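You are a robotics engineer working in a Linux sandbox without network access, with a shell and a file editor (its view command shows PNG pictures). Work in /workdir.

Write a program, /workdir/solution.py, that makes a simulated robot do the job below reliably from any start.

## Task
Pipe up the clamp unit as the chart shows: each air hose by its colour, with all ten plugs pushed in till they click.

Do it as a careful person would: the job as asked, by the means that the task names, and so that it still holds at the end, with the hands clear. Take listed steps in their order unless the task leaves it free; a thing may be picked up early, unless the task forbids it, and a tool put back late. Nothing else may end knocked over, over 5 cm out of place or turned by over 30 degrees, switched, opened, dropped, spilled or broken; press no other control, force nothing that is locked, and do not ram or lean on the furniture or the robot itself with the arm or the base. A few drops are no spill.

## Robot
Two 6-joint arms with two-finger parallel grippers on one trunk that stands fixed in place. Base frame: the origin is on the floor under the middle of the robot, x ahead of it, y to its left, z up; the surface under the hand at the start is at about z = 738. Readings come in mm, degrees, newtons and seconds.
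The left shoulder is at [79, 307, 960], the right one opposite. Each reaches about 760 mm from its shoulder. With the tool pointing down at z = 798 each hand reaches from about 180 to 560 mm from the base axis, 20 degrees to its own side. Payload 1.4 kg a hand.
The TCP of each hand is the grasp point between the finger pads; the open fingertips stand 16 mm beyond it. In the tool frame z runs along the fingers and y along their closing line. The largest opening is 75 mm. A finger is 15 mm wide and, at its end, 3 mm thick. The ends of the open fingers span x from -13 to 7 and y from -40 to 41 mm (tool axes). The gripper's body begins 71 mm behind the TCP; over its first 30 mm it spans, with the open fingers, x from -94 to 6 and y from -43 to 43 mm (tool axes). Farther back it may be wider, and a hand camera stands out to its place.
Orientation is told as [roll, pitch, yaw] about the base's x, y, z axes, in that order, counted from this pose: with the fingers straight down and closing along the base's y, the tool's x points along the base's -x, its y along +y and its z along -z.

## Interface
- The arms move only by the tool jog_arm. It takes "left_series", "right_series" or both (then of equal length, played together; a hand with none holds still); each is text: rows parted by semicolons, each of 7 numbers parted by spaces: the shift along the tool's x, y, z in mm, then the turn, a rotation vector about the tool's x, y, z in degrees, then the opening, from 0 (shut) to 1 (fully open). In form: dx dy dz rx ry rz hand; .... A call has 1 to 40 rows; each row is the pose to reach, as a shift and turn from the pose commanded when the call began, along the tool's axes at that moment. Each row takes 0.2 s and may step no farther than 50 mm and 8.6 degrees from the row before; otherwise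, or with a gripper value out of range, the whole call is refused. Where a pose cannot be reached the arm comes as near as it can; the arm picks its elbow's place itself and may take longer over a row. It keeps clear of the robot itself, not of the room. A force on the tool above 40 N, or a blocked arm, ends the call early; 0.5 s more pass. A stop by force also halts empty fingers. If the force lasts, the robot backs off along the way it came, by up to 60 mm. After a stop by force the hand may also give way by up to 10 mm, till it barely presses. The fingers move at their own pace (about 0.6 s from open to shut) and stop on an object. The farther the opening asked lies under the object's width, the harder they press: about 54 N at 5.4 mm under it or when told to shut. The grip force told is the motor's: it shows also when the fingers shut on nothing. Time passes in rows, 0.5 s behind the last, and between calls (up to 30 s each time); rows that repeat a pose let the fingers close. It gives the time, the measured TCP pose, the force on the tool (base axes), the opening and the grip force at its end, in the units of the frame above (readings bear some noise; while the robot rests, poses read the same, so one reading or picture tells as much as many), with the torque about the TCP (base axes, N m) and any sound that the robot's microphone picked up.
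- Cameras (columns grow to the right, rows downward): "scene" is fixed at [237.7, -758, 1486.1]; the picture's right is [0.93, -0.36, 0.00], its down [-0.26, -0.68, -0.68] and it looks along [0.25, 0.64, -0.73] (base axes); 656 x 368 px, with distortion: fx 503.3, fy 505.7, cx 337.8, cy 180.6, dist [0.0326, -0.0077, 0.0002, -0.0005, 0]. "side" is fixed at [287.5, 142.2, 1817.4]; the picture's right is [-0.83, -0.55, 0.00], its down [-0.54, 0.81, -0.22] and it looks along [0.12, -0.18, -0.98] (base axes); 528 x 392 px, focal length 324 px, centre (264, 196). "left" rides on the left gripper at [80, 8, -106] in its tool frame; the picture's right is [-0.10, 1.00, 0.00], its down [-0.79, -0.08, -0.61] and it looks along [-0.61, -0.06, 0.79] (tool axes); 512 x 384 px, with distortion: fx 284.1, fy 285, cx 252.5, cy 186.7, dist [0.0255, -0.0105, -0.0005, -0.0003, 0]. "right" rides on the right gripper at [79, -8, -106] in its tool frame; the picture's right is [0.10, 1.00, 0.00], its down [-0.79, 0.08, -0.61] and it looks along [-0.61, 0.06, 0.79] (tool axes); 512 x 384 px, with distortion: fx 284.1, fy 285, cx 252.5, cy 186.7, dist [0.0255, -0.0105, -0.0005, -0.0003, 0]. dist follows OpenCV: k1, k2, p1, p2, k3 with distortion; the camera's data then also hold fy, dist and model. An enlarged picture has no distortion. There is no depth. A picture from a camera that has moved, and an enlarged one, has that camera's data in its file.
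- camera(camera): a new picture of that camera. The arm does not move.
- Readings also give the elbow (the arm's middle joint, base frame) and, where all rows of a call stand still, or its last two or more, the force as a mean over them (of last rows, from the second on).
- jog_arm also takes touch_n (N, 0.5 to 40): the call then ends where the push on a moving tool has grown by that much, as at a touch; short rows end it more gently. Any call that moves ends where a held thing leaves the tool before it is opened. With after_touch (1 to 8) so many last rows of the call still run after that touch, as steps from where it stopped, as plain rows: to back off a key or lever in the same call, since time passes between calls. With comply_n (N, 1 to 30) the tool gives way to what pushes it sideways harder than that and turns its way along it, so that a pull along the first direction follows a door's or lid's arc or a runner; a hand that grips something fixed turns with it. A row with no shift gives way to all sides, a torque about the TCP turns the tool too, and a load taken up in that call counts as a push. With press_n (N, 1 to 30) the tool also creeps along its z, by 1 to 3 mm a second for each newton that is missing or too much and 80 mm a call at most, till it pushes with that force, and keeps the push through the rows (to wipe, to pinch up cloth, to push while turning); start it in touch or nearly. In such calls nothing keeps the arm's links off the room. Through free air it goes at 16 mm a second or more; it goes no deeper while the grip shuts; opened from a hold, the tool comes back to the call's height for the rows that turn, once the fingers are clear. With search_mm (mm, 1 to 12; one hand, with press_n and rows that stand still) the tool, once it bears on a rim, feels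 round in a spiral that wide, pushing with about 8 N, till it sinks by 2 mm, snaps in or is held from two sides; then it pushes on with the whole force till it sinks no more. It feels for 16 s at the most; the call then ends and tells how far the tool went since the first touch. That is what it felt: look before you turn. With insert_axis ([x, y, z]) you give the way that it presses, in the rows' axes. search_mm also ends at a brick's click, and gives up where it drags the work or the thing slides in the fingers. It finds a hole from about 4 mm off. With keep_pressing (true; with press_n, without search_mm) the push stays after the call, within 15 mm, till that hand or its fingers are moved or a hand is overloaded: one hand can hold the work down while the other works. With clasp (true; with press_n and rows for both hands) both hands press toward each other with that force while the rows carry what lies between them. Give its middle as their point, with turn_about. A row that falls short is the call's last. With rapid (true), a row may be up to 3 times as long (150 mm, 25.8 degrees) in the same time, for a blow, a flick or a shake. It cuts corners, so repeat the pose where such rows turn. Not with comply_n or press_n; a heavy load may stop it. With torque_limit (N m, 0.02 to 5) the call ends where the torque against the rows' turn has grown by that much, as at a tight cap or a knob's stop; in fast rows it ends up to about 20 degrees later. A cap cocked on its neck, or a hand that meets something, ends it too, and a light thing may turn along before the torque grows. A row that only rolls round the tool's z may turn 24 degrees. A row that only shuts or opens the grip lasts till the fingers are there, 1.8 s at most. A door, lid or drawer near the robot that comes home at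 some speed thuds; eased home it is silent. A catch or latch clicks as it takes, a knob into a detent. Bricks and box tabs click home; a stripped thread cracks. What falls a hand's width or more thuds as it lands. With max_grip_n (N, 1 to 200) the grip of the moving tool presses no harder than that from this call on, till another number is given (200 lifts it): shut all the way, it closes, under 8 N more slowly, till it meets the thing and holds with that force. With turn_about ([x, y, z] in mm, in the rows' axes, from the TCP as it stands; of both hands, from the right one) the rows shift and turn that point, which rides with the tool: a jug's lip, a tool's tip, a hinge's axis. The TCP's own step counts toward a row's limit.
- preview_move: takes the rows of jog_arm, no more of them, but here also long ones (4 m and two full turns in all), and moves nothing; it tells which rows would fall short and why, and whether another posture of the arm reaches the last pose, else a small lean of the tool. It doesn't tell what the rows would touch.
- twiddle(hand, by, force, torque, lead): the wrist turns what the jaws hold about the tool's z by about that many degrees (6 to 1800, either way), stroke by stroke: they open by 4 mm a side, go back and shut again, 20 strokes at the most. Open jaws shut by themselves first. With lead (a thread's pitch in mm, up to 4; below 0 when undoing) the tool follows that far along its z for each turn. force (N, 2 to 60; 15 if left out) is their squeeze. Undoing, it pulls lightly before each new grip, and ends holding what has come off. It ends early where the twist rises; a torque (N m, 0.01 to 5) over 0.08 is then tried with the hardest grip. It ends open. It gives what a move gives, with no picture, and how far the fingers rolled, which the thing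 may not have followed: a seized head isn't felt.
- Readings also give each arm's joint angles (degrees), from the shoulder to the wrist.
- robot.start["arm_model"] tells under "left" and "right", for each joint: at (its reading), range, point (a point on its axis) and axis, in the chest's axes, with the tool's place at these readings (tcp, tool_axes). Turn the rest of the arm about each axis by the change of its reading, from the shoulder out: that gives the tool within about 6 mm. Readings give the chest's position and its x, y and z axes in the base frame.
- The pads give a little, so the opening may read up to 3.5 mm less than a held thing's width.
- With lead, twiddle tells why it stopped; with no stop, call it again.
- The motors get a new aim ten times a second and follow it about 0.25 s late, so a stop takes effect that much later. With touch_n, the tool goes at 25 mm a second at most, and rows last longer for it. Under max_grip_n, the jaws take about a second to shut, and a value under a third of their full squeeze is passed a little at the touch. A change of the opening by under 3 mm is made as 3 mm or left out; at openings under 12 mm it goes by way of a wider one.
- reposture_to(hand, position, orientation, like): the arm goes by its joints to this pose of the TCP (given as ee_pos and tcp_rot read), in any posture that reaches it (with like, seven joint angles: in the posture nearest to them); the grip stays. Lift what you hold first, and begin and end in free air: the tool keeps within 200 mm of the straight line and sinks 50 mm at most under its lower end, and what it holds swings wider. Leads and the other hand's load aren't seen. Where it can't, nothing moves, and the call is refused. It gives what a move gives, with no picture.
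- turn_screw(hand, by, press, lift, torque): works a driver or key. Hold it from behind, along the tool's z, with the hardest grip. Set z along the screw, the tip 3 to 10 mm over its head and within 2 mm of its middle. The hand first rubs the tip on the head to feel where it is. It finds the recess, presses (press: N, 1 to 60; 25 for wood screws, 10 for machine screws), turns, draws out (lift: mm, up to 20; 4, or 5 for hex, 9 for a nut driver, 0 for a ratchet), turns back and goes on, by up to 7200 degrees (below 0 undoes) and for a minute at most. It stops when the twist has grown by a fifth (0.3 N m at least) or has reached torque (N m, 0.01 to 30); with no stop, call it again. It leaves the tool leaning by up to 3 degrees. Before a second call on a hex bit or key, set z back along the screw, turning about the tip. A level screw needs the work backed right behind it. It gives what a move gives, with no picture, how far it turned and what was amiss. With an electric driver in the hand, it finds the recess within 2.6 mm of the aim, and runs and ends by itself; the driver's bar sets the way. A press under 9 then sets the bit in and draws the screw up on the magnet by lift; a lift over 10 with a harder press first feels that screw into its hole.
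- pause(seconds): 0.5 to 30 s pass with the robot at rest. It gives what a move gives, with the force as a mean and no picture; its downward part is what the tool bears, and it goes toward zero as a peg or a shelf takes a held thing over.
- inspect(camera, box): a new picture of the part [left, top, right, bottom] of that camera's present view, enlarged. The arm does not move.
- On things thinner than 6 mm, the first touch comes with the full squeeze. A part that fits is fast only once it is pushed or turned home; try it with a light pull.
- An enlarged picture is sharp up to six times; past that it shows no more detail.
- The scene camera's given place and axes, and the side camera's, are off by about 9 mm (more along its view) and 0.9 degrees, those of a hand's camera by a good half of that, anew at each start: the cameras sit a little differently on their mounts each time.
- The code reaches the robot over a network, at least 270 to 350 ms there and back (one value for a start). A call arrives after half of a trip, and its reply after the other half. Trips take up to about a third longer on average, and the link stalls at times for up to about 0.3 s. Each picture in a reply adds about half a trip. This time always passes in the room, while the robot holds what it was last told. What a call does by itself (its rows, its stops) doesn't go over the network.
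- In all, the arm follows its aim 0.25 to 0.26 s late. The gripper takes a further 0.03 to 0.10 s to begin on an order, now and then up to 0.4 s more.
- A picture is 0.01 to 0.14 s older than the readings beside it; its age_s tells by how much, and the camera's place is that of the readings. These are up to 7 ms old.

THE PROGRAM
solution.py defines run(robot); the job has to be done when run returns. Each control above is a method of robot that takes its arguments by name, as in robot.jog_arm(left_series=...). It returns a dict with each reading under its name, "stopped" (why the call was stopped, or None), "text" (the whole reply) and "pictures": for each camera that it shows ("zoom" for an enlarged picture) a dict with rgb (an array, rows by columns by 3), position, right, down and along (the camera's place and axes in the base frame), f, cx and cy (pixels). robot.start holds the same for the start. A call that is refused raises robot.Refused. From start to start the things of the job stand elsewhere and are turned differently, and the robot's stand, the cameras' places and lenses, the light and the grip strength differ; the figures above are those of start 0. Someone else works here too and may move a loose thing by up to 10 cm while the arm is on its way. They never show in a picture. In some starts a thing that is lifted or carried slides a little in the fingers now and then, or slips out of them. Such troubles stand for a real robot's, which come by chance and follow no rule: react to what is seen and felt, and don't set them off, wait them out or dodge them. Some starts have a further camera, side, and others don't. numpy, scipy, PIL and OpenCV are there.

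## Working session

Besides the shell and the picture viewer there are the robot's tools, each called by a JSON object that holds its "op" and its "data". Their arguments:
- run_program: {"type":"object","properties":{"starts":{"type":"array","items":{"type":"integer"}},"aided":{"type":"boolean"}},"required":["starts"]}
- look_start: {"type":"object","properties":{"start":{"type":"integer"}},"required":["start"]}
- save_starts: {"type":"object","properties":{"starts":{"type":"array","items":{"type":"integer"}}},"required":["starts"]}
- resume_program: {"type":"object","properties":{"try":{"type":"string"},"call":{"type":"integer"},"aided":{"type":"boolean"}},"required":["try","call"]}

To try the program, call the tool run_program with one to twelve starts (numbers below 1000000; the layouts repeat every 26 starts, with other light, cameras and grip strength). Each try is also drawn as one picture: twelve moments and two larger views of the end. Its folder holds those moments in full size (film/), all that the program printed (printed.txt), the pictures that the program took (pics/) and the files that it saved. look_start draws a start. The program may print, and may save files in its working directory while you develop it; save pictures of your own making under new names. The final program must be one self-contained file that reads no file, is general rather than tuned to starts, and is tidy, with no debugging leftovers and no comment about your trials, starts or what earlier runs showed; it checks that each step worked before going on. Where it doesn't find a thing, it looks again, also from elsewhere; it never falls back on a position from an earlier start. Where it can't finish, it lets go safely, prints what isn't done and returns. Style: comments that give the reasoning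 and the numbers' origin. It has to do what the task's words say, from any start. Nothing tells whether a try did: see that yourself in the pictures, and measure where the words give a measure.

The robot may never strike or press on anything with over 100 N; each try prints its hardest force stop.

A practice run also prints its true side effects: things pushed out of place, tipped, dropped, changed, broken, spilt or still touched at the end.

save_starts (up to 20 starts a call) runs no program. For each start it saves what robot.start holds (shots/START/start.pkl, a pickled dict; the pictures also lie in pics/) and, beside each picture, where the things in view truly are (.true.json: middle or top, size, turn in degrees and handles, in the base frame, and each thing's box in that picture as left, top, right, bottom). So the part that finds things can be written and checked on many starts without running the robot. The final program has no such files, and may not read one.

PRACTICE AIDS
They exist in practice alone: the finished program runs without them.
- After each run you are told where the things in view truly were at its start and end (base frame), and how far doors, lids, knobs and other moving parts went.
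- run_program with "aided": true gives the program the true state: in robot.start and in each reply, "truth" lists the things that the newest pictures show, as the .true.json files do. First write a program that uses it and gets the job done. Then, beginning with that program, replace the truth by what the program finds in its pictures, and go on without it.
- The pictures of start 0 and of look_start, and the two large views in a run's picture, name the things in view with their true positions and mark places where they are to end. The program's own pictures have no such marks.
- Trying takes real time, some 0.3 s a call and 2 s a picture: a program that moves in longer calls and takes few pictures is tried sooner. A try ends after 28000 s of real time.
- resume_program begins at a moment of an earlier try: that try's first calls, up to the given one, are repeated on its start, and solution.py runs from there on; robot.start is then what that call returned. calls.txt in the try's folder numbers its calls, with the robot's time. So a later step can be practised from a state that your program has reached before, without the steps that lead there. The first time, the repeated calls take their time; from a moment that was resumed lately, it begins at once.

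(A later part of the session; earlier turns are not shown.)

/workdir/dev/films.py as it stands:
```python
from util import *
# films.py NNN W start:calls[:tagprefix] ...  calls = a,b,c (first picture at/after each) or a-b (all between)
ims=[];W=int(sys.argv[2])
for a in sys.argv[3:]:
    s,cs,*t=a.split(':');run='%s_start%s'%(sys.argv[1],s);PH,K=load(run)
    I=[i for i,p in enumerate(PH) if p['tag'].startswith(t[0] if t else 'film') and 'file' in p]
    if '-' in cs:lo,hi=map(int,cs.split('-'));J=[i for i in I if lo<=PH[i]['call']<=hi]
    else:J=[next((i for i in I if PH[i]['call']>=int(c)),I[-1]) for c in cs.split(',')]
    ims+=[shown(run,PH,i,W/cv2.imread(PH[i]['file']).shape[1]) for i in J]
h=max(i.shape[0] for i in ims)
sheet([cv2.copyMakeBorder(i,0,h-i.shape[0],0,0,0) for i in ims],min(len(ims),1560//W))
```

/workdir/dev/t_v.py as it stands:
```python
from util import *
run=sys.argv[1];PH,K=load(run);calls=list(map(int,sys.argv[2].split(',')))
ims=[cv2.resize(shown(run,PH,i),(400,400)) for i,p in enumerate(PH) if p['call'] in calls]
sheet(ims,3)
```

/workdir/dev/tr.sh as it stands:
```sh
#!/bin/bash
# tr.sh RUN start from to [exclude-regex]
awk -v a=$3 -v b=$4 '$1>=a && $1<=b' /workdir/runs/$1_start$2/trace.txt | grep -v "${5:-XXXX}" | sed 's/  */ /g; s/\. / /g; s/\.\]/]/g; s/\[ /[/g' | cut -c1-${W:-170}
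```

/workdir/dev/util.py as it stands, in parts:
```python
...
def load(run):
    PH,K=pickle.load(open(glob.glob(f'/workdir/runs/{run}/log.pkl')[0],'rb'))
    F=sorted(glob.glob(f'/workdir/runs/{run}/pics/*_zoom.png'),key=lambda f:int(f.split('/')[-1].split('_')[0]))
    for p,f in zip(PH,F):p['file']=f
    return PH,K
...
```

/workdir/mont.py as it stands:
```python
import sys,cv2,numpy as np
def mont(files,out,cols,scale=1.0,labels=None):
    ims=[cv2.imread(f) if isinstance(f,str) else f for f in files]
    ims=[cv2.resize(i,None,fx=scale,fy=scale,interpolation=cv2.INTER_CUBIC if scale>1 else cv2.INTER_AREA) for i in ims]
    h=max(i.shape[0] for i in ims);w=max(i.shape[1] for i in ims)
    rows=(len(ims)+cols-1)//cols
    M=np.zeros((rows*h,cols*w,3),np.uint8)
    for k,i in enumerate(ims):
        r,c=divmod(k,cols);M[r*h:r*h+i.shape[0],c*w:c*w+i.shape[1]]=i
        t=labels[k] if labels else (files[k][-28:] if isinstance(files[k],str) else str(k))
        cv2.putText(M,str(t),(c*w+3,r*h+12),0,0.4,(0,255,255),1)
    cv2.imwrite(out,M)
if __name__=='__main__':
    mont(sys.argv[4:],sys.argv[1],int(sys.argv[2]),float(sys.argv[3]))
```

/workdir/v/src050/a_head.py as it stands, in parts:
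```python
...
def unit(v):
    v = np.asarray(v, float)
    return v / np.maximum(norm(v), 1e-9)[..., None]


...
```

View /workdir/v/a.png

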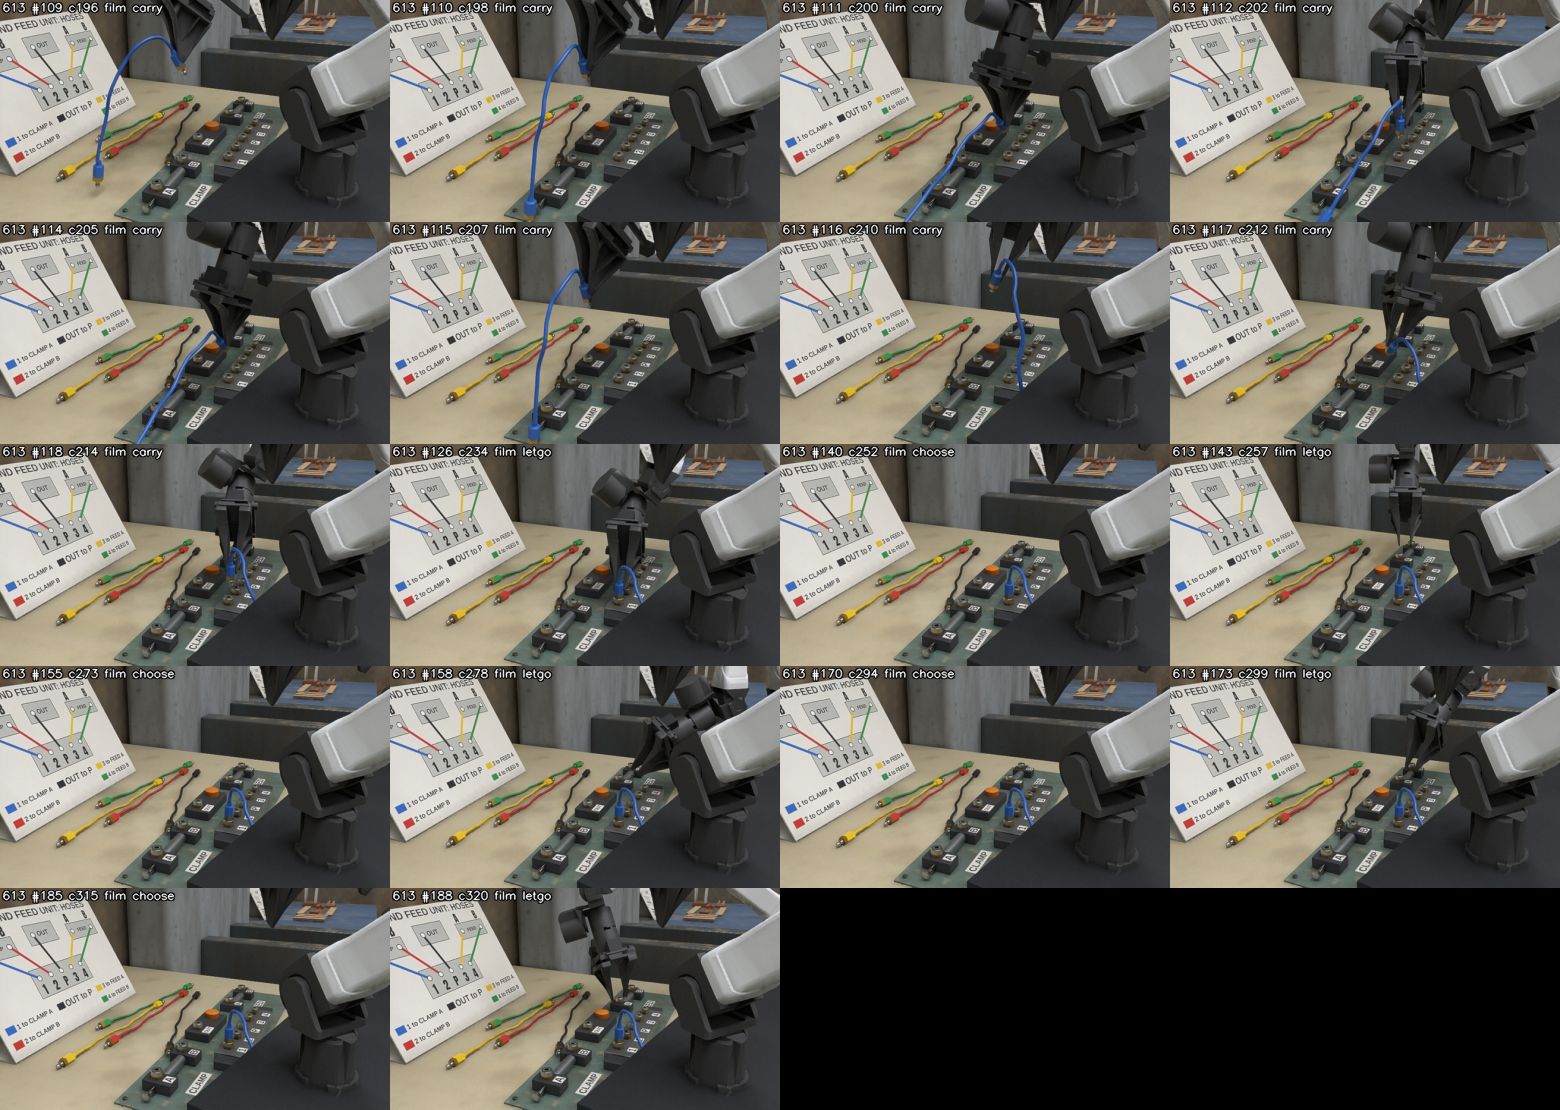

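```bash
cd /workdir; sed -n 1,304p src/d_plug.py
```

```text
# ---------------------------------------------------------------------------
# Plugs in pictures. A plug's frame has its origin in the middle of the hexagon,
# where the fingers take it, z towards the hose and x through one of the corners.
# ---------------------------------------------------------------------------
TIP, COLLAR, BODY, SHOULDER_OF_PLUG, NECK, HOSE_END = -25.0, -12.0, -5.0, 14.0, 16.0, 22.0
CORNER_RADIUS, FLAT_RADIUS, NIPPLE_RADIUS, HOSE_RADIUS, HOSE_LENGTH = 9.0, 7.8, 3.75, 3.0, 280.0
# Hue, its tolerance and the least saturation. The table has brass's hue, but a saturation under 0.5.
PAINTS = {"red": (2, 20, 0.40), "brass": (45, 19, 0.48), "yellow": (46, 17, 0.55),
          "green": (120, 35, 0.28), "blue": (221, 24, 0.22)}


class Plug:
    def __init__(self, colour, p, R, score=0.0):
        self.colour, self.p, self.R, self.score = colour, p, R, score

    @property
    def axis(self):
        return self.R[:, 2]

    def at(self, z):
        return self.p + np.multiply.outer(z, self.axis)

    def into(self, p, R):
        """The same plug told in the frame with this origin and these axes."""
        return Plug(self.colour, (self.p - p) @ R, R.T @ self.R, self.score)

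    def out_of(self, p, R):
        return Plug(self.colour, p + R @ self.p, R @ self.R, self.score)


def frame_round(axis, towards):
    """Axes with the given z, and x as near to the other direction as can be."""
    z = unit(axis)
    y = unit(np.cross(z, towards))
    return np.stack([np.cross(y, z), y, np.broadcast_to(z, y.shape)], -1)


def tint(view, colour):
    """For each pixel, from 0 to 1, how far it has this colour."""
    if colour not in view.tints:
        hue, saturation, value = cv2.split(cv2.cvtColor(blur(view.rgb, 0.6), cv2.COLOR_RGB2HSV))
        chroma = saturation * value
        if colour == "black":                               # mid grey where it mirrors a lamp
            share = np.clip((150 - value) / 65, 0, 1) * np.clip((22 - chroma) / 10, 0, 1)
        else:
            middle, tolerance, least = PAINTS[colour]
            glare = (value > 235) & (abs(hue - 55) < 8)     # brass then turns pale lemon
            share = (np.clip((tolerance - abs((hue - middle + 180) % 360 - 180)) / 8, 0, 1)
                     * np.clip((chroma / (value + 5) + 0.3 * glare - least) / 0.11, 0, 1))
        view.tints[colour] = cv2.morphologyEx(share.astype(np.float32), cv2.MORPH_CLOSE, disc(1))
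    return view.tints[colour]


def colour_match(view, colour, distance):
    """A function that tells, from 0 to 1, how well plugs at p with these axes fit the picture's colours."""
    sigma = max(0.5, 0.6 * view.f / distance)
    own, brass = tint(view, colour), tint(view, "brass")
    layers = blur(np.dstack([own, brass]), sigma)
    # Each patch: heights, offsets across, the radius it lies on, then weights for own colour and brass.
    patches = [((-3.5, 0.5, 4.5, 8.5, 12.5), (-6.8, -3, 3, 6.8), 8.3, (0.40, 0)),
               ((-10.7, -8.5, -6.3), (-6.8, -3, 0, 3, 6.8), 8.3, (0, 0.40)),
               ((18, 22, 26, 30), (-1.5, 1.5), 0, (0.20, 0)),
               ((-3, 2, 7, 12), (-10.5, 10.5), 0, (-0.15, 0)),
               ((19, 23), (-7.5, 7.5), 0, (-0.15, 0)),
               ((-11, -8.5, -6), (-10.5, 10.5), 0, (0, -0.15)),
               ((-16,), (-7.5, 7.5), 0, (-0.05, -0.10)),
               ((-19, -23), (-2, 2), 0, (-0.05, -0.20))]
    samples = np.array([(z, across, np.sqrt(max(radius ** 2 - across ** 2, 0)), *np.divide(weights, len(zs) * len(ys)))
                        for zs, ys, radius, weights in patches for z in zs for across in ys])

    def match(p, axis):
        points = p[..., None, :] + samples[:, 2::-1] @ np.swapaxes(frame_round(axis, view.p - p), -1, -2)
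        pixels = view.project(points)
        return np.einsum("...ij,ij,...i->...", lookup(layers, pixels), samples[:, 3:], view.shows(pixels))

    return match


def rough_fit(view, colour, places, axes, scatter, prior):
    """The best colour match near these guesses, by scattering new ones ever more closely round the best."""
    rng = np.random.default_rng(0)
    match = colour_match(view, colour, norm(places[0] - view.p))
    sight = unit(places[0] - view.p)
    places, axes = places[:, None], axes[:, None]
    for size, kept in ((1, 40), (0.7, 16), (0.5, 8), (0.35, 4), (0.25, 3), (0.15, 2), (0.1, 1), (0.06, 1)):
        noise = rng.normal(size=(len(axes), max(12, 400 // len(axes)), 7)) * size
        noise[:, 0] = 0
        places = places + scatter * noise[..., :3] + 2 * scatter * noise[..., 3:4] * sight
        axes = unit(axes + 0.25 * noise[..., 4:])
        score = match(places, axes) - 0.03 * np.log1p((prior(places, axes) ** 2).sum(-1))
        rows = np.argsort(-score.max(1))[:kept]
        best = rows, score[rows].argmax(1)
        places, axes = places[best][:, None], axes[best][:, None]
    p, axis = places[0, 0], axes[0, 0]
    return Plug(colour, p, frame_round(axis, view.p - p), match(p, axis))


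def hexagon_edges(eye, radius, lengthwise, rings):
    """Points on those edges of a hexagonal prism that the eye sees, each with the edge's direction."""
    angles = np.radians(np.arange(7) * 60)
    corners = radius * np.c_[np.cos(angles), np.sin(angles), np.zeros(7)]
    middles = (corners[:-1] + corners[1:]) / 2
    facing = np.sum(unit(middles) * unit(eye - middles), 1)
    near_end = [z for z in rings[:1] + rings[-1:] if np.sign(z) * unit(eye)[2] > 0.65]
    edges = []
    for k in range(6):
        if max(facing[k], facing[k - 1]) > 0:
            edges += [(corners[k] + z * UP, UP) for z in lengthwise]
        side = corners[k + 1] - corners[k]
        edges += [(corners[k] + share * side + z * UP, unit(side))
                  for z in (rings if facing[k] > 0.15 else near_end) for share in (0.2, 0.4, 0.6, 0.8)]
    return edges


def round_edges(eye, profile):
    """The same for the two outlines of a turned part, given as heights and radii."""
    out, edges = unit(eye * [1, 1, 0]), []
    for z, radius in profile:
        cosine = min(radius / norm(eye[:2]), 1)
        edges += [(radius * (cosine * out + side * np.sqrt(1 - cosine ** 2) * np.cross(UP, out)) + z * UP, UP)
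                  for side in (-1, 1)]
    return edges


def plug_edges(eye):
    lengthwise = np.r_[np.linspace(COLLAR + 1, BODY - 1, 5), np.linspace(BODY + 1.5, SHOULDER_OF_PLUG - 1.5, 7)]
    return (hexagon_edges(eye, CORNER_RADIUS, lengthwise, (COLLAR, BODY, SHOULDER_OF_PLUG))
            + round_edges(eye, [(z, NIPPLE_RADIUS) for z in (-22.3, -21, -19.7, -14.3, -13.2)])
            + round_edges(eye, [(18, 4.53), (19.5, 4.33), (21, 4.13)]))


def find_edges(view, points, directions, reach):
    """The clearest edge across each point, within reach mm: its pixel, its normal and its contrast."""
    pixels = view.project(points)
    along = unit(view.project(points + 0.1 * directions) - pixels)
    normal = along[:, ::-1] * [1, -1]
    scale = view.f / norm(points[0] - view.p)
    count = int(np.ceil(reach * scale)) + 2
    steps = np.arange(-count - 1, count + 2)
    places = (pixels[:, None, None] + steps[:, None, None] * normal[:, None, None]
              + np.linspace(-0.5, 0.5, 5)[:, None] * scale * along[:, None, None])
    profile = lookup(view.smooth, places).mean(2)
    slope = norm(profile[:, 2:] - profile[:, :-2])
    inner = slope[:, 1:-1]
    peaks = (inner >= slope[:, :-2]) & (inner >= slope[:, 2:])
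    k = (peaks * np.sqrt(inner) * np.exp(-(steps[2:-2] / count) ** 2)).argmax(1)
    before, peak, after = (slope[np.arange(len(k)), k + i] for i in range(3))
    offset = steps[2:-2][k] + np.clip(vertex(before, peak, after), -1, 1)
    contrast = peak * peaks.any(1) * view.shows(pixels, count)
    return pixels + offset[:, None] * normal, normal, contrast


def edge_fit(view, p, R, edges, prior, reaches):
    """Move a model onto the picture's edges. Gives its pose and the share of its edges that were found."""
    probes = np.vstack([np.zeros(6), 0.01 * np.eye(6)])
    probe_turns = turn(probes[:, 3:])
    for reach in reaches:
        points, directions = np.transpose(edges((view.p - p) @ R), (1, 0, 2))
        pixels, normal, contrast = find_edges(view, p + points @ R.T, directions @ R.T, reach)
        trust = np.clip((contrast - 2) / 8, 0, 1)           # the grain alone makes edges of 2 grey levels
        tolerance = max(0.5, 0.25 * reach * view.f / norm(p - view.p))
        for widen in (3, 1.5, 1, 1):
            ps, Rs = p + probes[:, :3], probe_turns @ R
            misses = np.sum((view.project(ps[:, None] + points @ Rs.transpose(0, 2, 1)) - pixels) * normal, -1)
            weight = np.sqrt(trust) / (1 + (misses[0] / (widen * tolerance)) ** 2)
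            residuals = np.c_[misses * weight / (2 * tolerance), prior(ps, Rs[..., 2]), probes / 5]
            step = np.linalg.lstsq((residuals[1:] - residuals[0]).T / 0.01, -residuals[0], rcond=None)[0]
            p, R = p + step[:3], turn(step[3:]) @ R
    return p, R, np.mean(trust / (1 + (misses[0] / tolerance) ** 2))


def fine_fit(view, guesses, prior):
    """Refine rough poses on the hexagon's edges. Colour tells little about the roll, the lean towards the
    camera and the distance, and a glaring facet draws it aside: so these are varied until the edges fit well."""
    rng, colour = np.random.default_rng(0), guesses[0].colour
    match = colour_match(view, colour, norm(guesses[0].p - view.p))

    def attempt(start, roll=0, aside=0, lean=0, slide=0, nearer=0, reaches=(2, 1.2, 0.7)):
        sight = unit(view.p - start.p)
        across = unit(np.cross(start.axis, sight))
        p, R, found = edge_fit(view, start.at(slide) + nearer * sight + aside * across,
                               turn(lean * across) @ start.R @ turn([0, 0, roll]), plug_edges, prior, reaches)
        # Seen end on, the long edges shrink to points, which fit anywhere.
        odd = 0.01 * np.log1p((prior(p, R[:, 2]) ** 2).sum()) + 0.15 * (R[:, 2] @ sight) ** 20
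        # Shadows and fingers pass for black as well, so that a black plug never matches as well as the others.
        return Plug(colour, p, R, 0.6 * found + 0.4 * match(p, R[:, 2]) - odd + 0.06 * (colour == "black"))

    fits = [attempt(guess, roll) for guess in guesses for roll in range(0, 60, 10)]
    if max(fit.score for fit in fits) < 0.7:
        fits += [attempt(guesses[0], roll, aside) for roll in (0, 20, 40) for aside in (-6, -3, 3, 6)]
    for _ in range(4):
        best = max(fits, key=lambda fit: fit.score)
        if best.score > 0.84:
            break
        fits += [attempt(start, *rng.normal(size=5) * [20, 1, 14, 1.5, 5]) for start in 6 * [best] + 3 * guesses[:1]]
    return attempt(max(fits, key=lambda fit: fit.score), reaches=(0.7, 0.5, 0.4))


def resting(p, axis):
    """Prior of a loose plug: it mostly rests on the table or leans on the chart, and never tip upwards."""
    rise = axis[..., 2]
    flank = FLAT_RADIUS * np.sqrt(np.maximum(1 - rise ** 2, 0))
    lowest = p[..., 2] + np.minimum.reduce([TIP * rise - flank / 3, COLLAR * rise - flank, NECK * rise - flank])
    on_table = lowest / np.where(lowest > 0, 5, 1.5)
    on_chart = 3 + abs((p - [CHART_FOOT, 0, 0]) @ CHART_NORMAL) / 10
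    return np.stack([np.minimum(on_table, on_chart), np.minimum(rise, 0) / 0.3], -1)


def all_directions(count):
    """Unit vectors spread evenly from straight up to a little under the level."""
    height = np.linspace(0.99, -0.25, count)
    angle = np.arange(count) * np.pi * (3 - np.sqrt(5))
    return np.c_[np.sqrt(1 - height ** 2) * np.cos(angle), np.sqrt(1 - height ** 2) * np.sin(angle), height]


def spot_plugs(view, colour, count):
    """Rough poses of what looks most like plugs of this colour: brass next to a thick blob of it."""
    def depth_inside(mask):
        return cv2.distanceTransform(mask.astype(np.uint8), cv2.DIST_L2, 5).clip(0, 1e3) * mm

    pixels = np.dstack(np.indices(view.rgb.shape[:2])[::-1])
    rays = view.ray(pixels)
    distance = (view.p[2] - 12) / np.maximum(-rays[..., 2], 0.05)
    mm = distance / view.f
    blob = depth_inside(tint(view, colour) > 0.5)
    if colour == "yellow":                          # collar and body run together
        merit, offset = np.minimum(blob, 12) / 2 - 2, 0
    else:
        merit, offset = np.minimum(depth_inside(tint(view, "brass") > 0.4), 4) - 1, (COLLAR + BODY) / 2
        merit -= 0.4 * np.maximum(depth_inside(blob < 4.5) - 10, 0) + 0.05 * depth_inside(blob < 6).clip(0, 20) - 0.5
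    merit *= np.all(abs((view.p + distance[..., None] * rays)[..., :2] - [250, 0]) < [380, 600], -1)
    for name in PORTS:                              # the ports' nuts are of brass as well
        nut = port_top(name) - 10 * UP
        merit[norm(pixels - view.project(nut)) * norm(nut - view.p) < 13 * view.f] = 0
    axes = all_directions(160)
    raised = np.maximum(0, np.arange(len(axes)) % 7 - 4) * 45.0
    plugs = []
    for _ in range(count):
        peak = np.unravel_index(merit.argmax(), merit.shape)
        if merit[peak] <= 0:
            break
        merit[norm(pixels - pixels[peak]) * mm[peak] < 14] = 0
        places = view.p + np.outer(distance[peak] - raised, rays[peak]) - offset * axes
        plugs.append(rough_fit(view, colour, places, axes, 2.5, resting))
    return sorted(plugs, key=lambda plug: -plug.score)


def refit(view, plug, prior):
    """Find again a plug that should be within a few millimetres of the given pose."""
    rough = rough_fit(view, plug.colour, np.tile(plug.p, (30, 1)), np.tile(plug.axis, (30, 1)), 2.5, prior)
    rough.R = frame_round(rough.axis, plug.R[:, 0])
    return fine_fit(view, [rough, plug], prior)


def measure(view, colour, expected=None):
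    """A loose plug in an enlarged picture: where it is expected, or else anywhere; at rest, or else in the air."""
    def afloat(p, axis):
        return resting(p, axis) * np.where(p[..., 2:] > FLAT_RADIUS, [0.06, 1], 1)

    fits = []
    if expected:
        fits.append(refit(view, expected, afloat if resting(expected.p, expected.axis)[0] > 2 else resting))
    if all(fit.score < 0.7 for fit in fits):
        fits += [fine_fit(view, [guess], resting) for guess in spot_plugs(view, colour, 2)]
    best = max(fits, key=lambda fit: fit.score, default=None)
    if best and 0.3 < best.score < 0.8:
        heights, axes = np.arange(320) % 16 * 10.0, all_directions(320)
        places = best.p + np.outer(np.minimum(heights, 0.5 * norm(view.p - best.p)), unit(view.p - best.p))
        raised = fine_fit(view, [rough_fit(view, colour, places, axes, 2.5, afloat), best], afloat)
        return raised if raised.score > best.score + 0.06 else best
    return best


def off_line(view, plug, other):
    """How far the other plug lies from the line of sight to this one."""
    return norm(np.cross(other.p - view.p, unit(plug.p - view.p)))


def is_open(view, port):
    return any(norm(find_marks(view, 2)[0] - port_top(port)) < 1)


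def stands_high(views, seated):
    """Whether the clearest of the pictures shows that this plug is not home. One that is reads within 2 mm."""
    def prior(p, axis):
        return np.concatenate([(p - seated.p) / [1, 1, 8], axis[..., :2] / 0.02], -1)

    fits = [refit(view, Plug(seated.colour, seated.at(rise), seated.R), prior) for view in views for rise in (0, 6, 12)]
    found = max(fits, key=lambda fit: fit.score, default=seated)
    return found.score > 0.48 and found.p[2] - seated.p[2] > 3


def port_edges(eye):
    """A port: a bevelled steel sleeve on a brass nut. The origin is the middle of its top."""
    edges = round_edges(eye, [(z, 9.8) for z in np.linspace(-7.3, -1.7, 8)])
    facing = np.arctan2(eye[1], eye[0])
    rims = [(9.0, 0, 0), (9.8, -8.05, 0)] + [(9.0, 0, np.pi)] * int(unit(eye)[2] > 0.03)
    for radius, z, side in rims:
        for angle in facing + side + np.linspace(-1.15, 1.15, 8):
            out = np.array([np.cos(angle), np.sin(angle), 0])
            edges.append((radius * out + z * UP, np.cross(UP, out)))
    return edges + hexagon_edges(eye, 10.8, np.linspace(-12.4, -9.2, 3), ())
```

```bash
cd /workdir; sed -n 205,322p src/f_world.py; cd dev; python3 t_v.py 050_start613 203,215,236,237,238,239 2>&1 | tail
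```

```text
                              for lift in (0, 40, 90, 150) for pair in ([1, 2], [0, 3], [0, 2], [1, 3])]
        bends = np.array([seed for seed in seeds if np.isfinite(seed).all()])
        for scatter in (14, 10, 7, 5, 3):
            best = bends[np.argsort(judge(bends)[0])[:5]]
            noise = rng.normal(size=(9, *best.shape)) * 0.6 + rng.normal(size=(9, len(best), 1, 6)) * 0.8
            bends = np.concatenate([best, *(best + scatter * noise * [0.6, 0.7, 0.9, 1.3, 1.3, 1.3])])
        cost, breach, _ = judge(bends)
        if breach[cost.argmin()] > 0:
            raise Trouble("no free way for the %s arm" % arm.side)
        return [*bends[cost.argmin()], goal]


def in_range(q, margin):
    return np.all((q > JOINT_LOW + margin) & (q < JOINT_HIGH - margin), -1)


def viewpoints(obstacles, target, distances):
    """Free postures with the target in the part of the picture above the fingers, and their sight lines."""
    model = obstacles.arm.model
    roll, pitch, yaw, distance = grid(range(-45, 46, 15), range(-60, 46, 15), range(-180, 180, 20), distances)
    R = Rotation.from_euler("xyz", np.c_[roll, pitch, yaw], degrees=True).as_matrix() @ TOOL_DOWN
    sight = R @ model.camera_axes @ unit([0, -0.35, 1])
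    q = model.joints(target - distance[:, None] * sight - R @ model.camera_place, R)
    keep = in_range(q, 5) & (sight[:, 2] < -0.3)
    q, sight = q[keep], sight[keep]
    hard, soft, _ = obstacles.gaps(q, 10.0)
    keep = (hard > 30) & (soft > 15) & (self_clearance(obstacles.arm, q) > 14)
    return q[keep], sight[keep]


def count_marks(arm, q):
    """How many of the unit's marks the hand camera would see well from each posture."""
    p, R = arm.model.camera(q)
    sight = unit(MARKS - p[:, None])
    local = sight @ R
    right, down = np.moveaxis(local[..., :2] / np.maximum(local[..., 2:], 0.01), -1, 0)
    clear_of_hand = down < np.minimum(0.3, 1.3 * abs(right) - 0.25)
    return np.sum((abs(right) < 0.78) & (down > -0.55) & clear_of_hand & (sight[..., 2] < -0.55), 1)


def hose_curve(a, b):
    """Points along the hose between two plugs: a Bezier curve of the hose's length."""
    t = np.linspace(0, 1, 41)[:, None]
    handle = np.linspace(10, 300, 30)[:, None, None]
    curves = (a.at(HOSE_END) * (1 + 2 * t) * (1 - t) ** 2 + b.at(HOSE_END) * (3 - 2 * t) * t ** 2
              + 3 * handle * t * (1 - t) * (a.axis * (1 - t) + b.axis * t))
    curves[..., 2] = np.maximum(curves[..., 2], HOSE_RADIUS)
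    return curves[abs(norm(np.diff(curves, axis=1)).sum(1) - HOSE_LENGTH).argmin()]


def trace_hose(view, colour, curve):
    """Shift the points of a guessed curve sideways onto the smoothest line of the hose's colour."""
    offsets = np.arange(-60, 61, 2.0)
    points = curve[:, None] + offsets[:, None] * unit(np.cross(UP, np.gradient(curve, axis=0)))[:, None]
    pixels = view.project(points)
    gain = lookup(blur(tint(view, colour), 1), pixels) * view.shows(pixels) - abs(offsets) / 600
    bends = (offsets[:, None] - offsets) ** 2 / 80
    total, links = -offsets ** 2 / 20, []
    for row in gain[1:]:
        links.append((total - bends).argmax(1))
        total = (total - bends).max(1) + row
    chosen = [(total - offsets ** 2 / 20).argmax()]
    for link in links[::-1]:
        chosen.append(link[chosen[-1]])
    return points[np.arange(len(curve)), chosen[::-1]]


def lies_under(view, colour, hose, other):
    """Whether a hose loses its colour where the other crosses it. Each is given by its two plugs and its curve."""
    def middle_line(a, b, curve, start):
        corners = np.vstack([a.at(np.linspace(start, HOSE_END, 6)), curve, b.at(np.linspace(HOSE_END, start, 6))])
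        return view.project(np.linspace(corners[:-1], corners[1:], 8).reshape(-1, 3))

    line, across = middle_line(*hose, BODY + 3), middle_line(*other, TIP)
    crossing = line[norm(line[:, None] - across).min(1) < 2 * view.f / norm(hose[0].p - view.p)]
    return len(crossing) > 0 and np.percentile(lookup(tint(view, colour), crossing), 30) < 0.5


def plug_balls(plug):
    return np.c_[plug.at(np.array([-21, -6, 1, 8, 20])), [4, 9, 9, 9, 5]]


def port_of(plug):
    """The port in which this plug stands, home or not, or None."""
    return next((port for port in PORTS
                 if plug.axis[2] > 0.9 and norm(plug.at(TIP + 4) - port_top(port)) < 13), None)


def seated_plug(colour, port):
    return Plug(colour, port_top(port) - COLLAR * UP, np.eye(3), 1.0)


def landed_plug(colour, port, place):
    """The free end of a hose that sits in this port. It stands on its tip, a degree flatter for each mm farther off."""
    outward = (place - port_top(port)) * [1, 1, 0]
    tilt = np.radians(np.clip(45 + norm(outward) - LANDING, 25, 58))
    return Plug(colour, np.r_[place[:2], LANDED_HEIGHT], frame_round(UP - np.tan(tilt) * unit(outward), UP))


def spot_end(view, colour, port):
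    """The free end of a hose that sits in this port, or None. Seen from behind, it is a mere blob of its colour."""
    angle, distance = grid(np.arange(-125, 125, 0.6), np.arange(-60, 55, 2.5) + LANDING)
    places = port_top(port) * [1, 1, 0] + distance[:, None] * heading(angle) + LANDED_HEIGHT * UP
    bodies = places + 5 * unit(UP - heading(angle))
    sight = unit(view.p - bodies)
    circle = heading(np.arange(0, 360, 20)) @ np.swapaxes(frame_round(sight, UP), 1, 2)
    core, rim, around = (lookup(tint(view, colour), view.project(bodies[:, None] + radius * circle)).mean(1)
                         for radius in (3, 6.5, 16))
    merit = ((core + 3 * rim) / 4 - around) * view.shows(view.project(bodies[:, None] + 16 * circle)).all(1)
    if colour == "black":                           # the unit's own corners would pass for it
        merit *= places[:, 0] > UNIT_EDGE
    for name, height in itertools.product(PORTS if colour == "yellow" else [port], (-10, 5, 20)):
        merit *= norm(np.cross(port_top(name) + height * UP - bodies, sight)) > 12
    if merit.max() > 0.57:
        end = landed_plug(colour, port, places[merit.argmax()])
        return Plug(colour, end.p, end.R, 0.6)
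```

View /workdir/v/a.png

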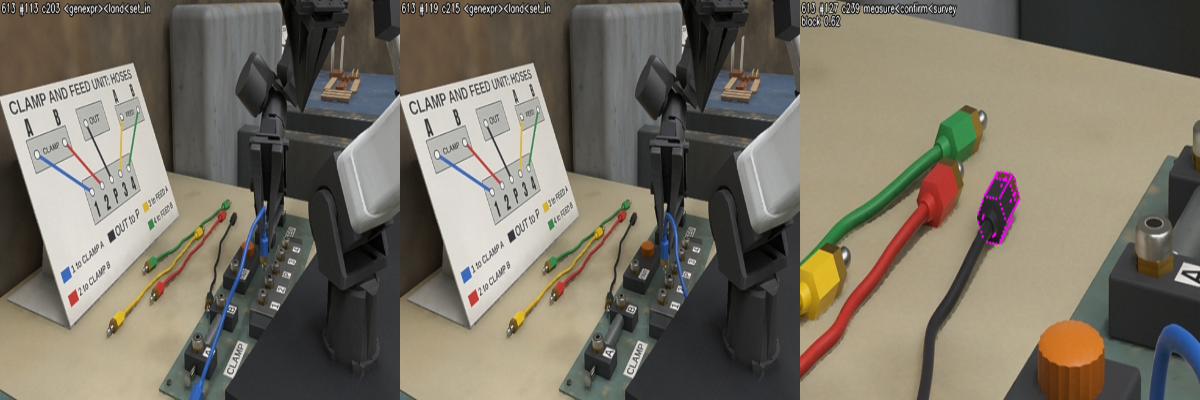

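```bash
cd /workdir/dev; python3 - <<'EOF'
from util import *
PH,K=load('050_start613')
for i,p in enumerate(PH):
    if 202<p['call']<252 and p['side']=='scene':
        v=p['view'];b=np.array([47.1,-79.1,25]);s=unit(v.p-b)
        print(i,p['call'],p['tag'],v.p,b+s*(92+79.1)/s[1])
EOF
W=170 ./tr.sh 050 580 810 900 "\[\]\|creep\|move\|press\|hold #\| port \["; W=170 ./tr.sh 050 320 100 330 "\[\]\|creep\|move\|press\|hold #\| port \[\|look";  cat t_v.py
```

```text
113 203 <genexpr><land<set_in [-212.9  737.   373.5] [-7.4 92.  98.1]
114 205 film carry [-212.9  737.   373.5] [-7.4 92.  98.1]
115 207 film carry [-212.9  737.   373.5] [-7.4 92.  98.1]
116 210 film carry [-212.9  737.   373.5] [-7.4 92.  98.1]
117 212 film carry [-212.9  737.   373.5] [-7.4 92.  98.1]
118 214 film carry [-212.9  737.   373.5] [-7.4 92.  98.1]
119 215 <genexpr><land<set_in [-212.9  737.   373.5] [-7.4 92.  98.1]
126 234 film letgo [-212.9  737.   373.5] [-7.4 92.  98.1]
127 239 measure<confirm<survey [-212.9  737.   373.5] [-7.4 92.  98.1]
128 240 measure<confirm<survey [-212.9  737.   373.5] [-7.4 92.  98.1]
129 241 measure<confirm<survey [-212.9  737.   373.5] [-7.4 92.  98.1]
130 242 measure<confirm<survey [-212.9  737.   373.5] [-7.4 92.  98.1]
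131 243 measure<confirm<survey [-212.9  737.   373.5] [-7.4 92.  98.1]
133 245 measure<confirm<survey [-212.9  737.   373.5] [-7.4 92.  98.1]
134 246 measure<confirm<survey [-212.9  737.   373.5] [-7.4 92.  98.1]
135 247 measure<confirm<survey [-212.9  737.   373.5] [-7.4 92.  98.1]
136 248 measure<confirm<survey [-212.9  737.   373.5] [-7.4 92.  98.1]
137 249 scan<survey<work [-212.9  737.   373.5] [-7.4 92.  98.1]
138 250 measure<scan<survey [-212.9  737.   373.5] [-7.4 92.  98.1]
139 251 survey<work<run [-212.9  737.   373.5] [-7.4 92.  98.1]
821 1721 survey red ['p[-17.7 220.1 21 ] tilt 25 az 96 s0.60']
822 1721 choose cost 6/6 op 32 [-3 -0 11.5] [51 17 142 -6 69 -39] [-18 220 21] sl 55 h 2 {}
822 1721 ## taking the red hose to port CLAMP B with the left arm
827 1739 ## the red plug is not seen where it was
837 1755 survey red ['p[-17.7 220.1 21 ] tilt 25 az 96 s0.60']
838 1755 choose cost 29/29 op 32 [-3 0 11.5] [45 48 95 63 56 -103] [-18 220 21] sl 55 h 2 {}
838 1755 ## taking the red hose to port CLAMP B with the left arm
842 1768 ## the red plug is not seen where it was
852 1781 survey red ['p[-17.7 220.1 21 ] tilt 25 az 96 s0.60']
853 1781 choose cost 59/59 op 32 [-3 0 11.5] [45 31 119 30 56 -74] [-18 220 21] sl 55 h 2 {}
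853 1781 ## taking the red hose to port CLAMP B with the left arm
858 1795 ## the red plug is not seen where it was
867 1808 survey red ['p[57.4 -116.1 38.4] tilt 16 az 36 s0.86']
868 1808 choose cost 100/91 op 29 [-3 -0 11.5] [61 72 53 7 21 -61] [57 -116 38] sl 90 h 35 {}
868 1808 ## shifting the red hose with the left arm
871 1825 look #462 p[58.5 -117.6 37.4] tilt 16 az 29 s0.84 in tool [-32.2 -3.2 -57.4]
874 1828 look #464 p[56.7 -117.8 37 ] tilt 17 az 33 s0.88 in tool [-17.1 2.6 -47.1]
876 1832 look #465 p[57.1 -117.8 37 ] tilt 17 az 33 s0.85 in tool [-11.2 -1.1 -43.8]
878 1836 look #466 p[56.4 -117.8 37 ] tilt 17 az 33 s0.84 in tool [-1.9 1.2 -36.2]
882 1845 lay p[203.9 141.1 30 ] tilt 45 az 25 s0.00
894 1868 survey red ['p[216.7 27 21 ] tilt 37 az -5 s0.60']
895 1868 choose cost 7/7 op 32 [-3 -0 11.5] [48 64 65 18 54 -93] [217 27 21] sl 55 h 2 {}
895 1868 ## taking the red hose to port CLAMP B with the left arm
898 1882 look #475 p[213.4 1.7 21.2] tilt 36 az -55 s0.81 in tool [-20.8 -16.6 -47.4]
118 258 carried FEED B side 98 aim -10
119 258 end seen 118 #57
129 289 carried FEED B side 98 aim -55
130 289 end seen None #63
131 289 end seen None #64
151 328 !call 151 jog_arm {'heard': 'snap'}
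189 380 survey green ['p[92.4 -426.7 21 ] tilt 25 az -85 s0.60']
190 380 choose cost 179/18 op 32 [-3 0 11.5] [-95 55 120 0 18 65] [92 -427 21] sl -72 h 4 {}
190 380 ## shifting the green hose with the right arm
194 391 ## the green plug is not seen where it was
225 432 survey green ['p[92.4 -426.7 21 ] tilt 25 az -85 s0.60']
226 432 choose cost 231/71 op 32 [-3 0 11.5] [-94 58 106 28 24 47] [92 -427 21] sl -72 h 4 {}
226 432 ## shifting the green hose with the right arm
231 443 ## the green plug is not seen where it was
263 490 survey green ['p[92.4 -426.7 21 ] tilt 25 az -85 s0.60']
264 490 choose cost 288/127 op 32 [-3 0 11.5] [-95 56 127 -19 17 78] [92 -427 21] sl -72 h 4 {}
264 490 ## shifting the green hose with the right arm
268 502 ## the green plug is not seen where it was
299 542 survey green ['p[94.5 -426.5 21 ] tilt 25 az -84 s0.60']
300 542 ## beginning the green hose afresh
324 553 survey green ['p[75 -235 50.3] tilt 0 az -180 s1.00', 'p[94.5 -426.5 21 ] tilt 25 az -84 s0.50']
325 553 choose cost 617/617 op 43 [-3 0 11.5] [75 84 31 -6 75 -36] [75 -235 50] sl 62 h 3 {}
325 553 ## taking the green hose to port 4 with the left arm
329 585 ## !call 329 jog_arm {'left hand out of reach, approached as far as the arm can': "row 3 (row 3: the arm would meet the robot's body; short by 4.0 mm and 1.0 degr
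from util import *
run=sys.argv[1];PH,K=load(run);calls=list(map(int,sys.argv[2].split(',')))
ims=[cv2.resize(shown(run,PH,i),(400,400)) for i,p in enumerate(PH) if p['call'] in calls]
sheet(ims,3)
```

```bash
cd /workdir/dev; cat util.py | head -60; python3 films.py 050 390 320:108-196 580:770-830
```

```text
from core import *
import pickle,sys,json,glob,time
sys.path.insert(0,'/workdir')
from mont import mont
np.set_printoptions(precision=1,suppress=True,linewidth=200)
def asview(c):
    K=np.array([[c['f'],0,c['cx']-.5],[0,c.get('fy',c['f']),c['cy']-.5],[0,0,1]]);K2=K.copy();K2[1,1]=c['f']
    rgb=cv2.undistort(c['rgb'],K,np.array(c['dist'],float),None,K2) if 'dist' in c else c['rgb']
    return View(rgb,c['f'],K[:2,2],np.array(c['position'],float),np.c_[c['right'],c['down'],c['along']])
def bgr(v):return v.rgb[:,:,::-1].copy()
def line(im,v,a,b,col=(0,255,255),s=1):
    P=np.linspace(a,b,20);P=P[((P-v.p)@v.R[:,2])>30]
    if len(P)>1:cv2.polylines(im,[np.round(((v.project(P)+.5)*s-.5)*8).astype(np.int32)],False,col,1,cv2.LINE_AA,3)
def box(im,v,lo,hi,col=(0,255,255),s=1):
    C=np.array(list(itertools.product(*zip(lo,hi))),float)
    for a,b in itertools.combinations(C,2):
        if (a!=b).sum()==1:line(im,v,a,b,col,s)
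def load(run):
    PH,K=pickle.load(open(glob.glob(f'/workdir/runs/{run}/log.pkl')[0],'rb'))
    F=sorted(glob.glob(f'/workdir/runs/{run}/pics/*_zoom.png'),key=lambda f:int(f.split('/')[-1].split('_')[0]))
    for p,f in zip(PH,F):p['file']=f
    return PH,K
def runs(pat):return [p.split('/')[-1] for p in sorted(glob.glob('/workdir/runs/'+pat))]
def reposed(ph,keep):return ph['view'].moved(*keep[ph['side']].camera(ph['q']))
def draw(im,v,p,R,edges=None,col=(255,0,255),s=1):
    P=np.transpose((edges or plug_edges)((v.p-p)@R),(1,0,2))[0]
    for u in v.project(p+P@R.T):cv2.circle(im,tuple(np.round(((u+.5)*s-.5)*8).astype(int).tolist()),8,col,-1,cv2.LINE_AA,3)
def crop(im,v,p,half=32,out=200):
    u=v.project(p);h=half*v.f/norm(p-v.p);k=out/2/h
    return cv2.warpAffine(im,np.array([[k,0,out/2-k*u[0]],[0,k,out/2-k*u[1]]]),(out,out),flags=cv2.INTER_LINEAR)
def label(im,t):
    for i,l in enumerate(t.split('\n')):
        cv2.putText(im,l,(2,11+12*i),0,.38,(0,0,0),2,cv2.LINE_AA);cv2.putText(im,l,(2,11+12*i),0,.38,(255,255,255),1,cv2.LINE_AA)
    return im
def sheet(ims,cols,f='/workdir/v/a.png'):
    ims=list(ims);ims+=[ims[0]*0]*(-len(ims)%cols)
    cv2.imwrite(f,np.vstack([np.hstack(ims[i:i+cols]) for i in range(0,len(ims),cols)]))
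def plot(series,xr,yr,size=(300,220),title=''):
    im=np.full((size[1],size[0],3),255,np.uint8)
    T=lambda x,y:np.round(np.c_[(np.asarray(x)-xr[0])/(xr[1]-xr[0])*size[0],(yr[1]-np.asarray(y))/(yr[1]-yr[0])*size[1]]).astype(np.int32)
    for r,ax in((xr,0),(yr,1)):
        st=10**np.floor(np.log10((r[1]-r[0])/2))
        for g in np.arange(np.ceil(r[0]/st),r[1]/st)*st:cv2.polylines(im,[T(*([[g,g],yr] if ax==0 else [xr,[g,g]]))],False,(120,)*3 if abs(g)<1e-9 else (220,)*3)
    for x,y,c,l in series:
        if l:cv2.polylines(im,[T(x,y)],False,c,1,cv2.LINE_AA)
        else:[cv2.circle(im,tuple(u.tolist()),2,c,-1) for u in T(x,y)]
    cv2.rectangle(im,(0,0),size,(0,0,0));cv2.putText(im,title,(3,12),0,.4,(0,0,0));return im
class Fake:
    leads=LEADS;lead=Arm.lead;load=0
    def __init__(s,side,model,q=PARKINGS[0]):s.side=side;s.sign=1 if side=='right' else -1;s.model=model;s.q=q;s.opening=s.width=32
def thaw(K,i):
    job=Job.__new__(Job);d=K['jobs'][i];job.held=None;job.restarts=collections.Counter();job.__dict__.update(d)
    job.arms=[Fake(s,K[s],q) for s,q,w in d['armstate']];job.workers=[a for a,x in zip(job.arms,d['armstate']) if x[2]];return job
def pic(run,ph):
    v=ph['view'];v.tints={};v.rgb=cv2.imread(ph['file'])[:,:,::-1].copy();return v
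def shown(run,PH,i,s=1,fits=True):
    ph=PH[i];v=pic(run,ph);im=cv2.resize(bgr(v),None,fx=s,fy=s,interpolation=cv2.INTER_AREA if s<1 else cv2.INTER_CUBIC);t='%s #%d c%d %s'%(run[9:],i,ph['call'],ph['tag'][:22])
    for kind,vp,vR,p,R,sc,c in ph['fits']:
        if fits:draw(im,v.moved(vp,vR),p,R,port_edges if kind=='port' else None,s=s)
        t+='\n%s %.2f'%(c or kind,sc)
```

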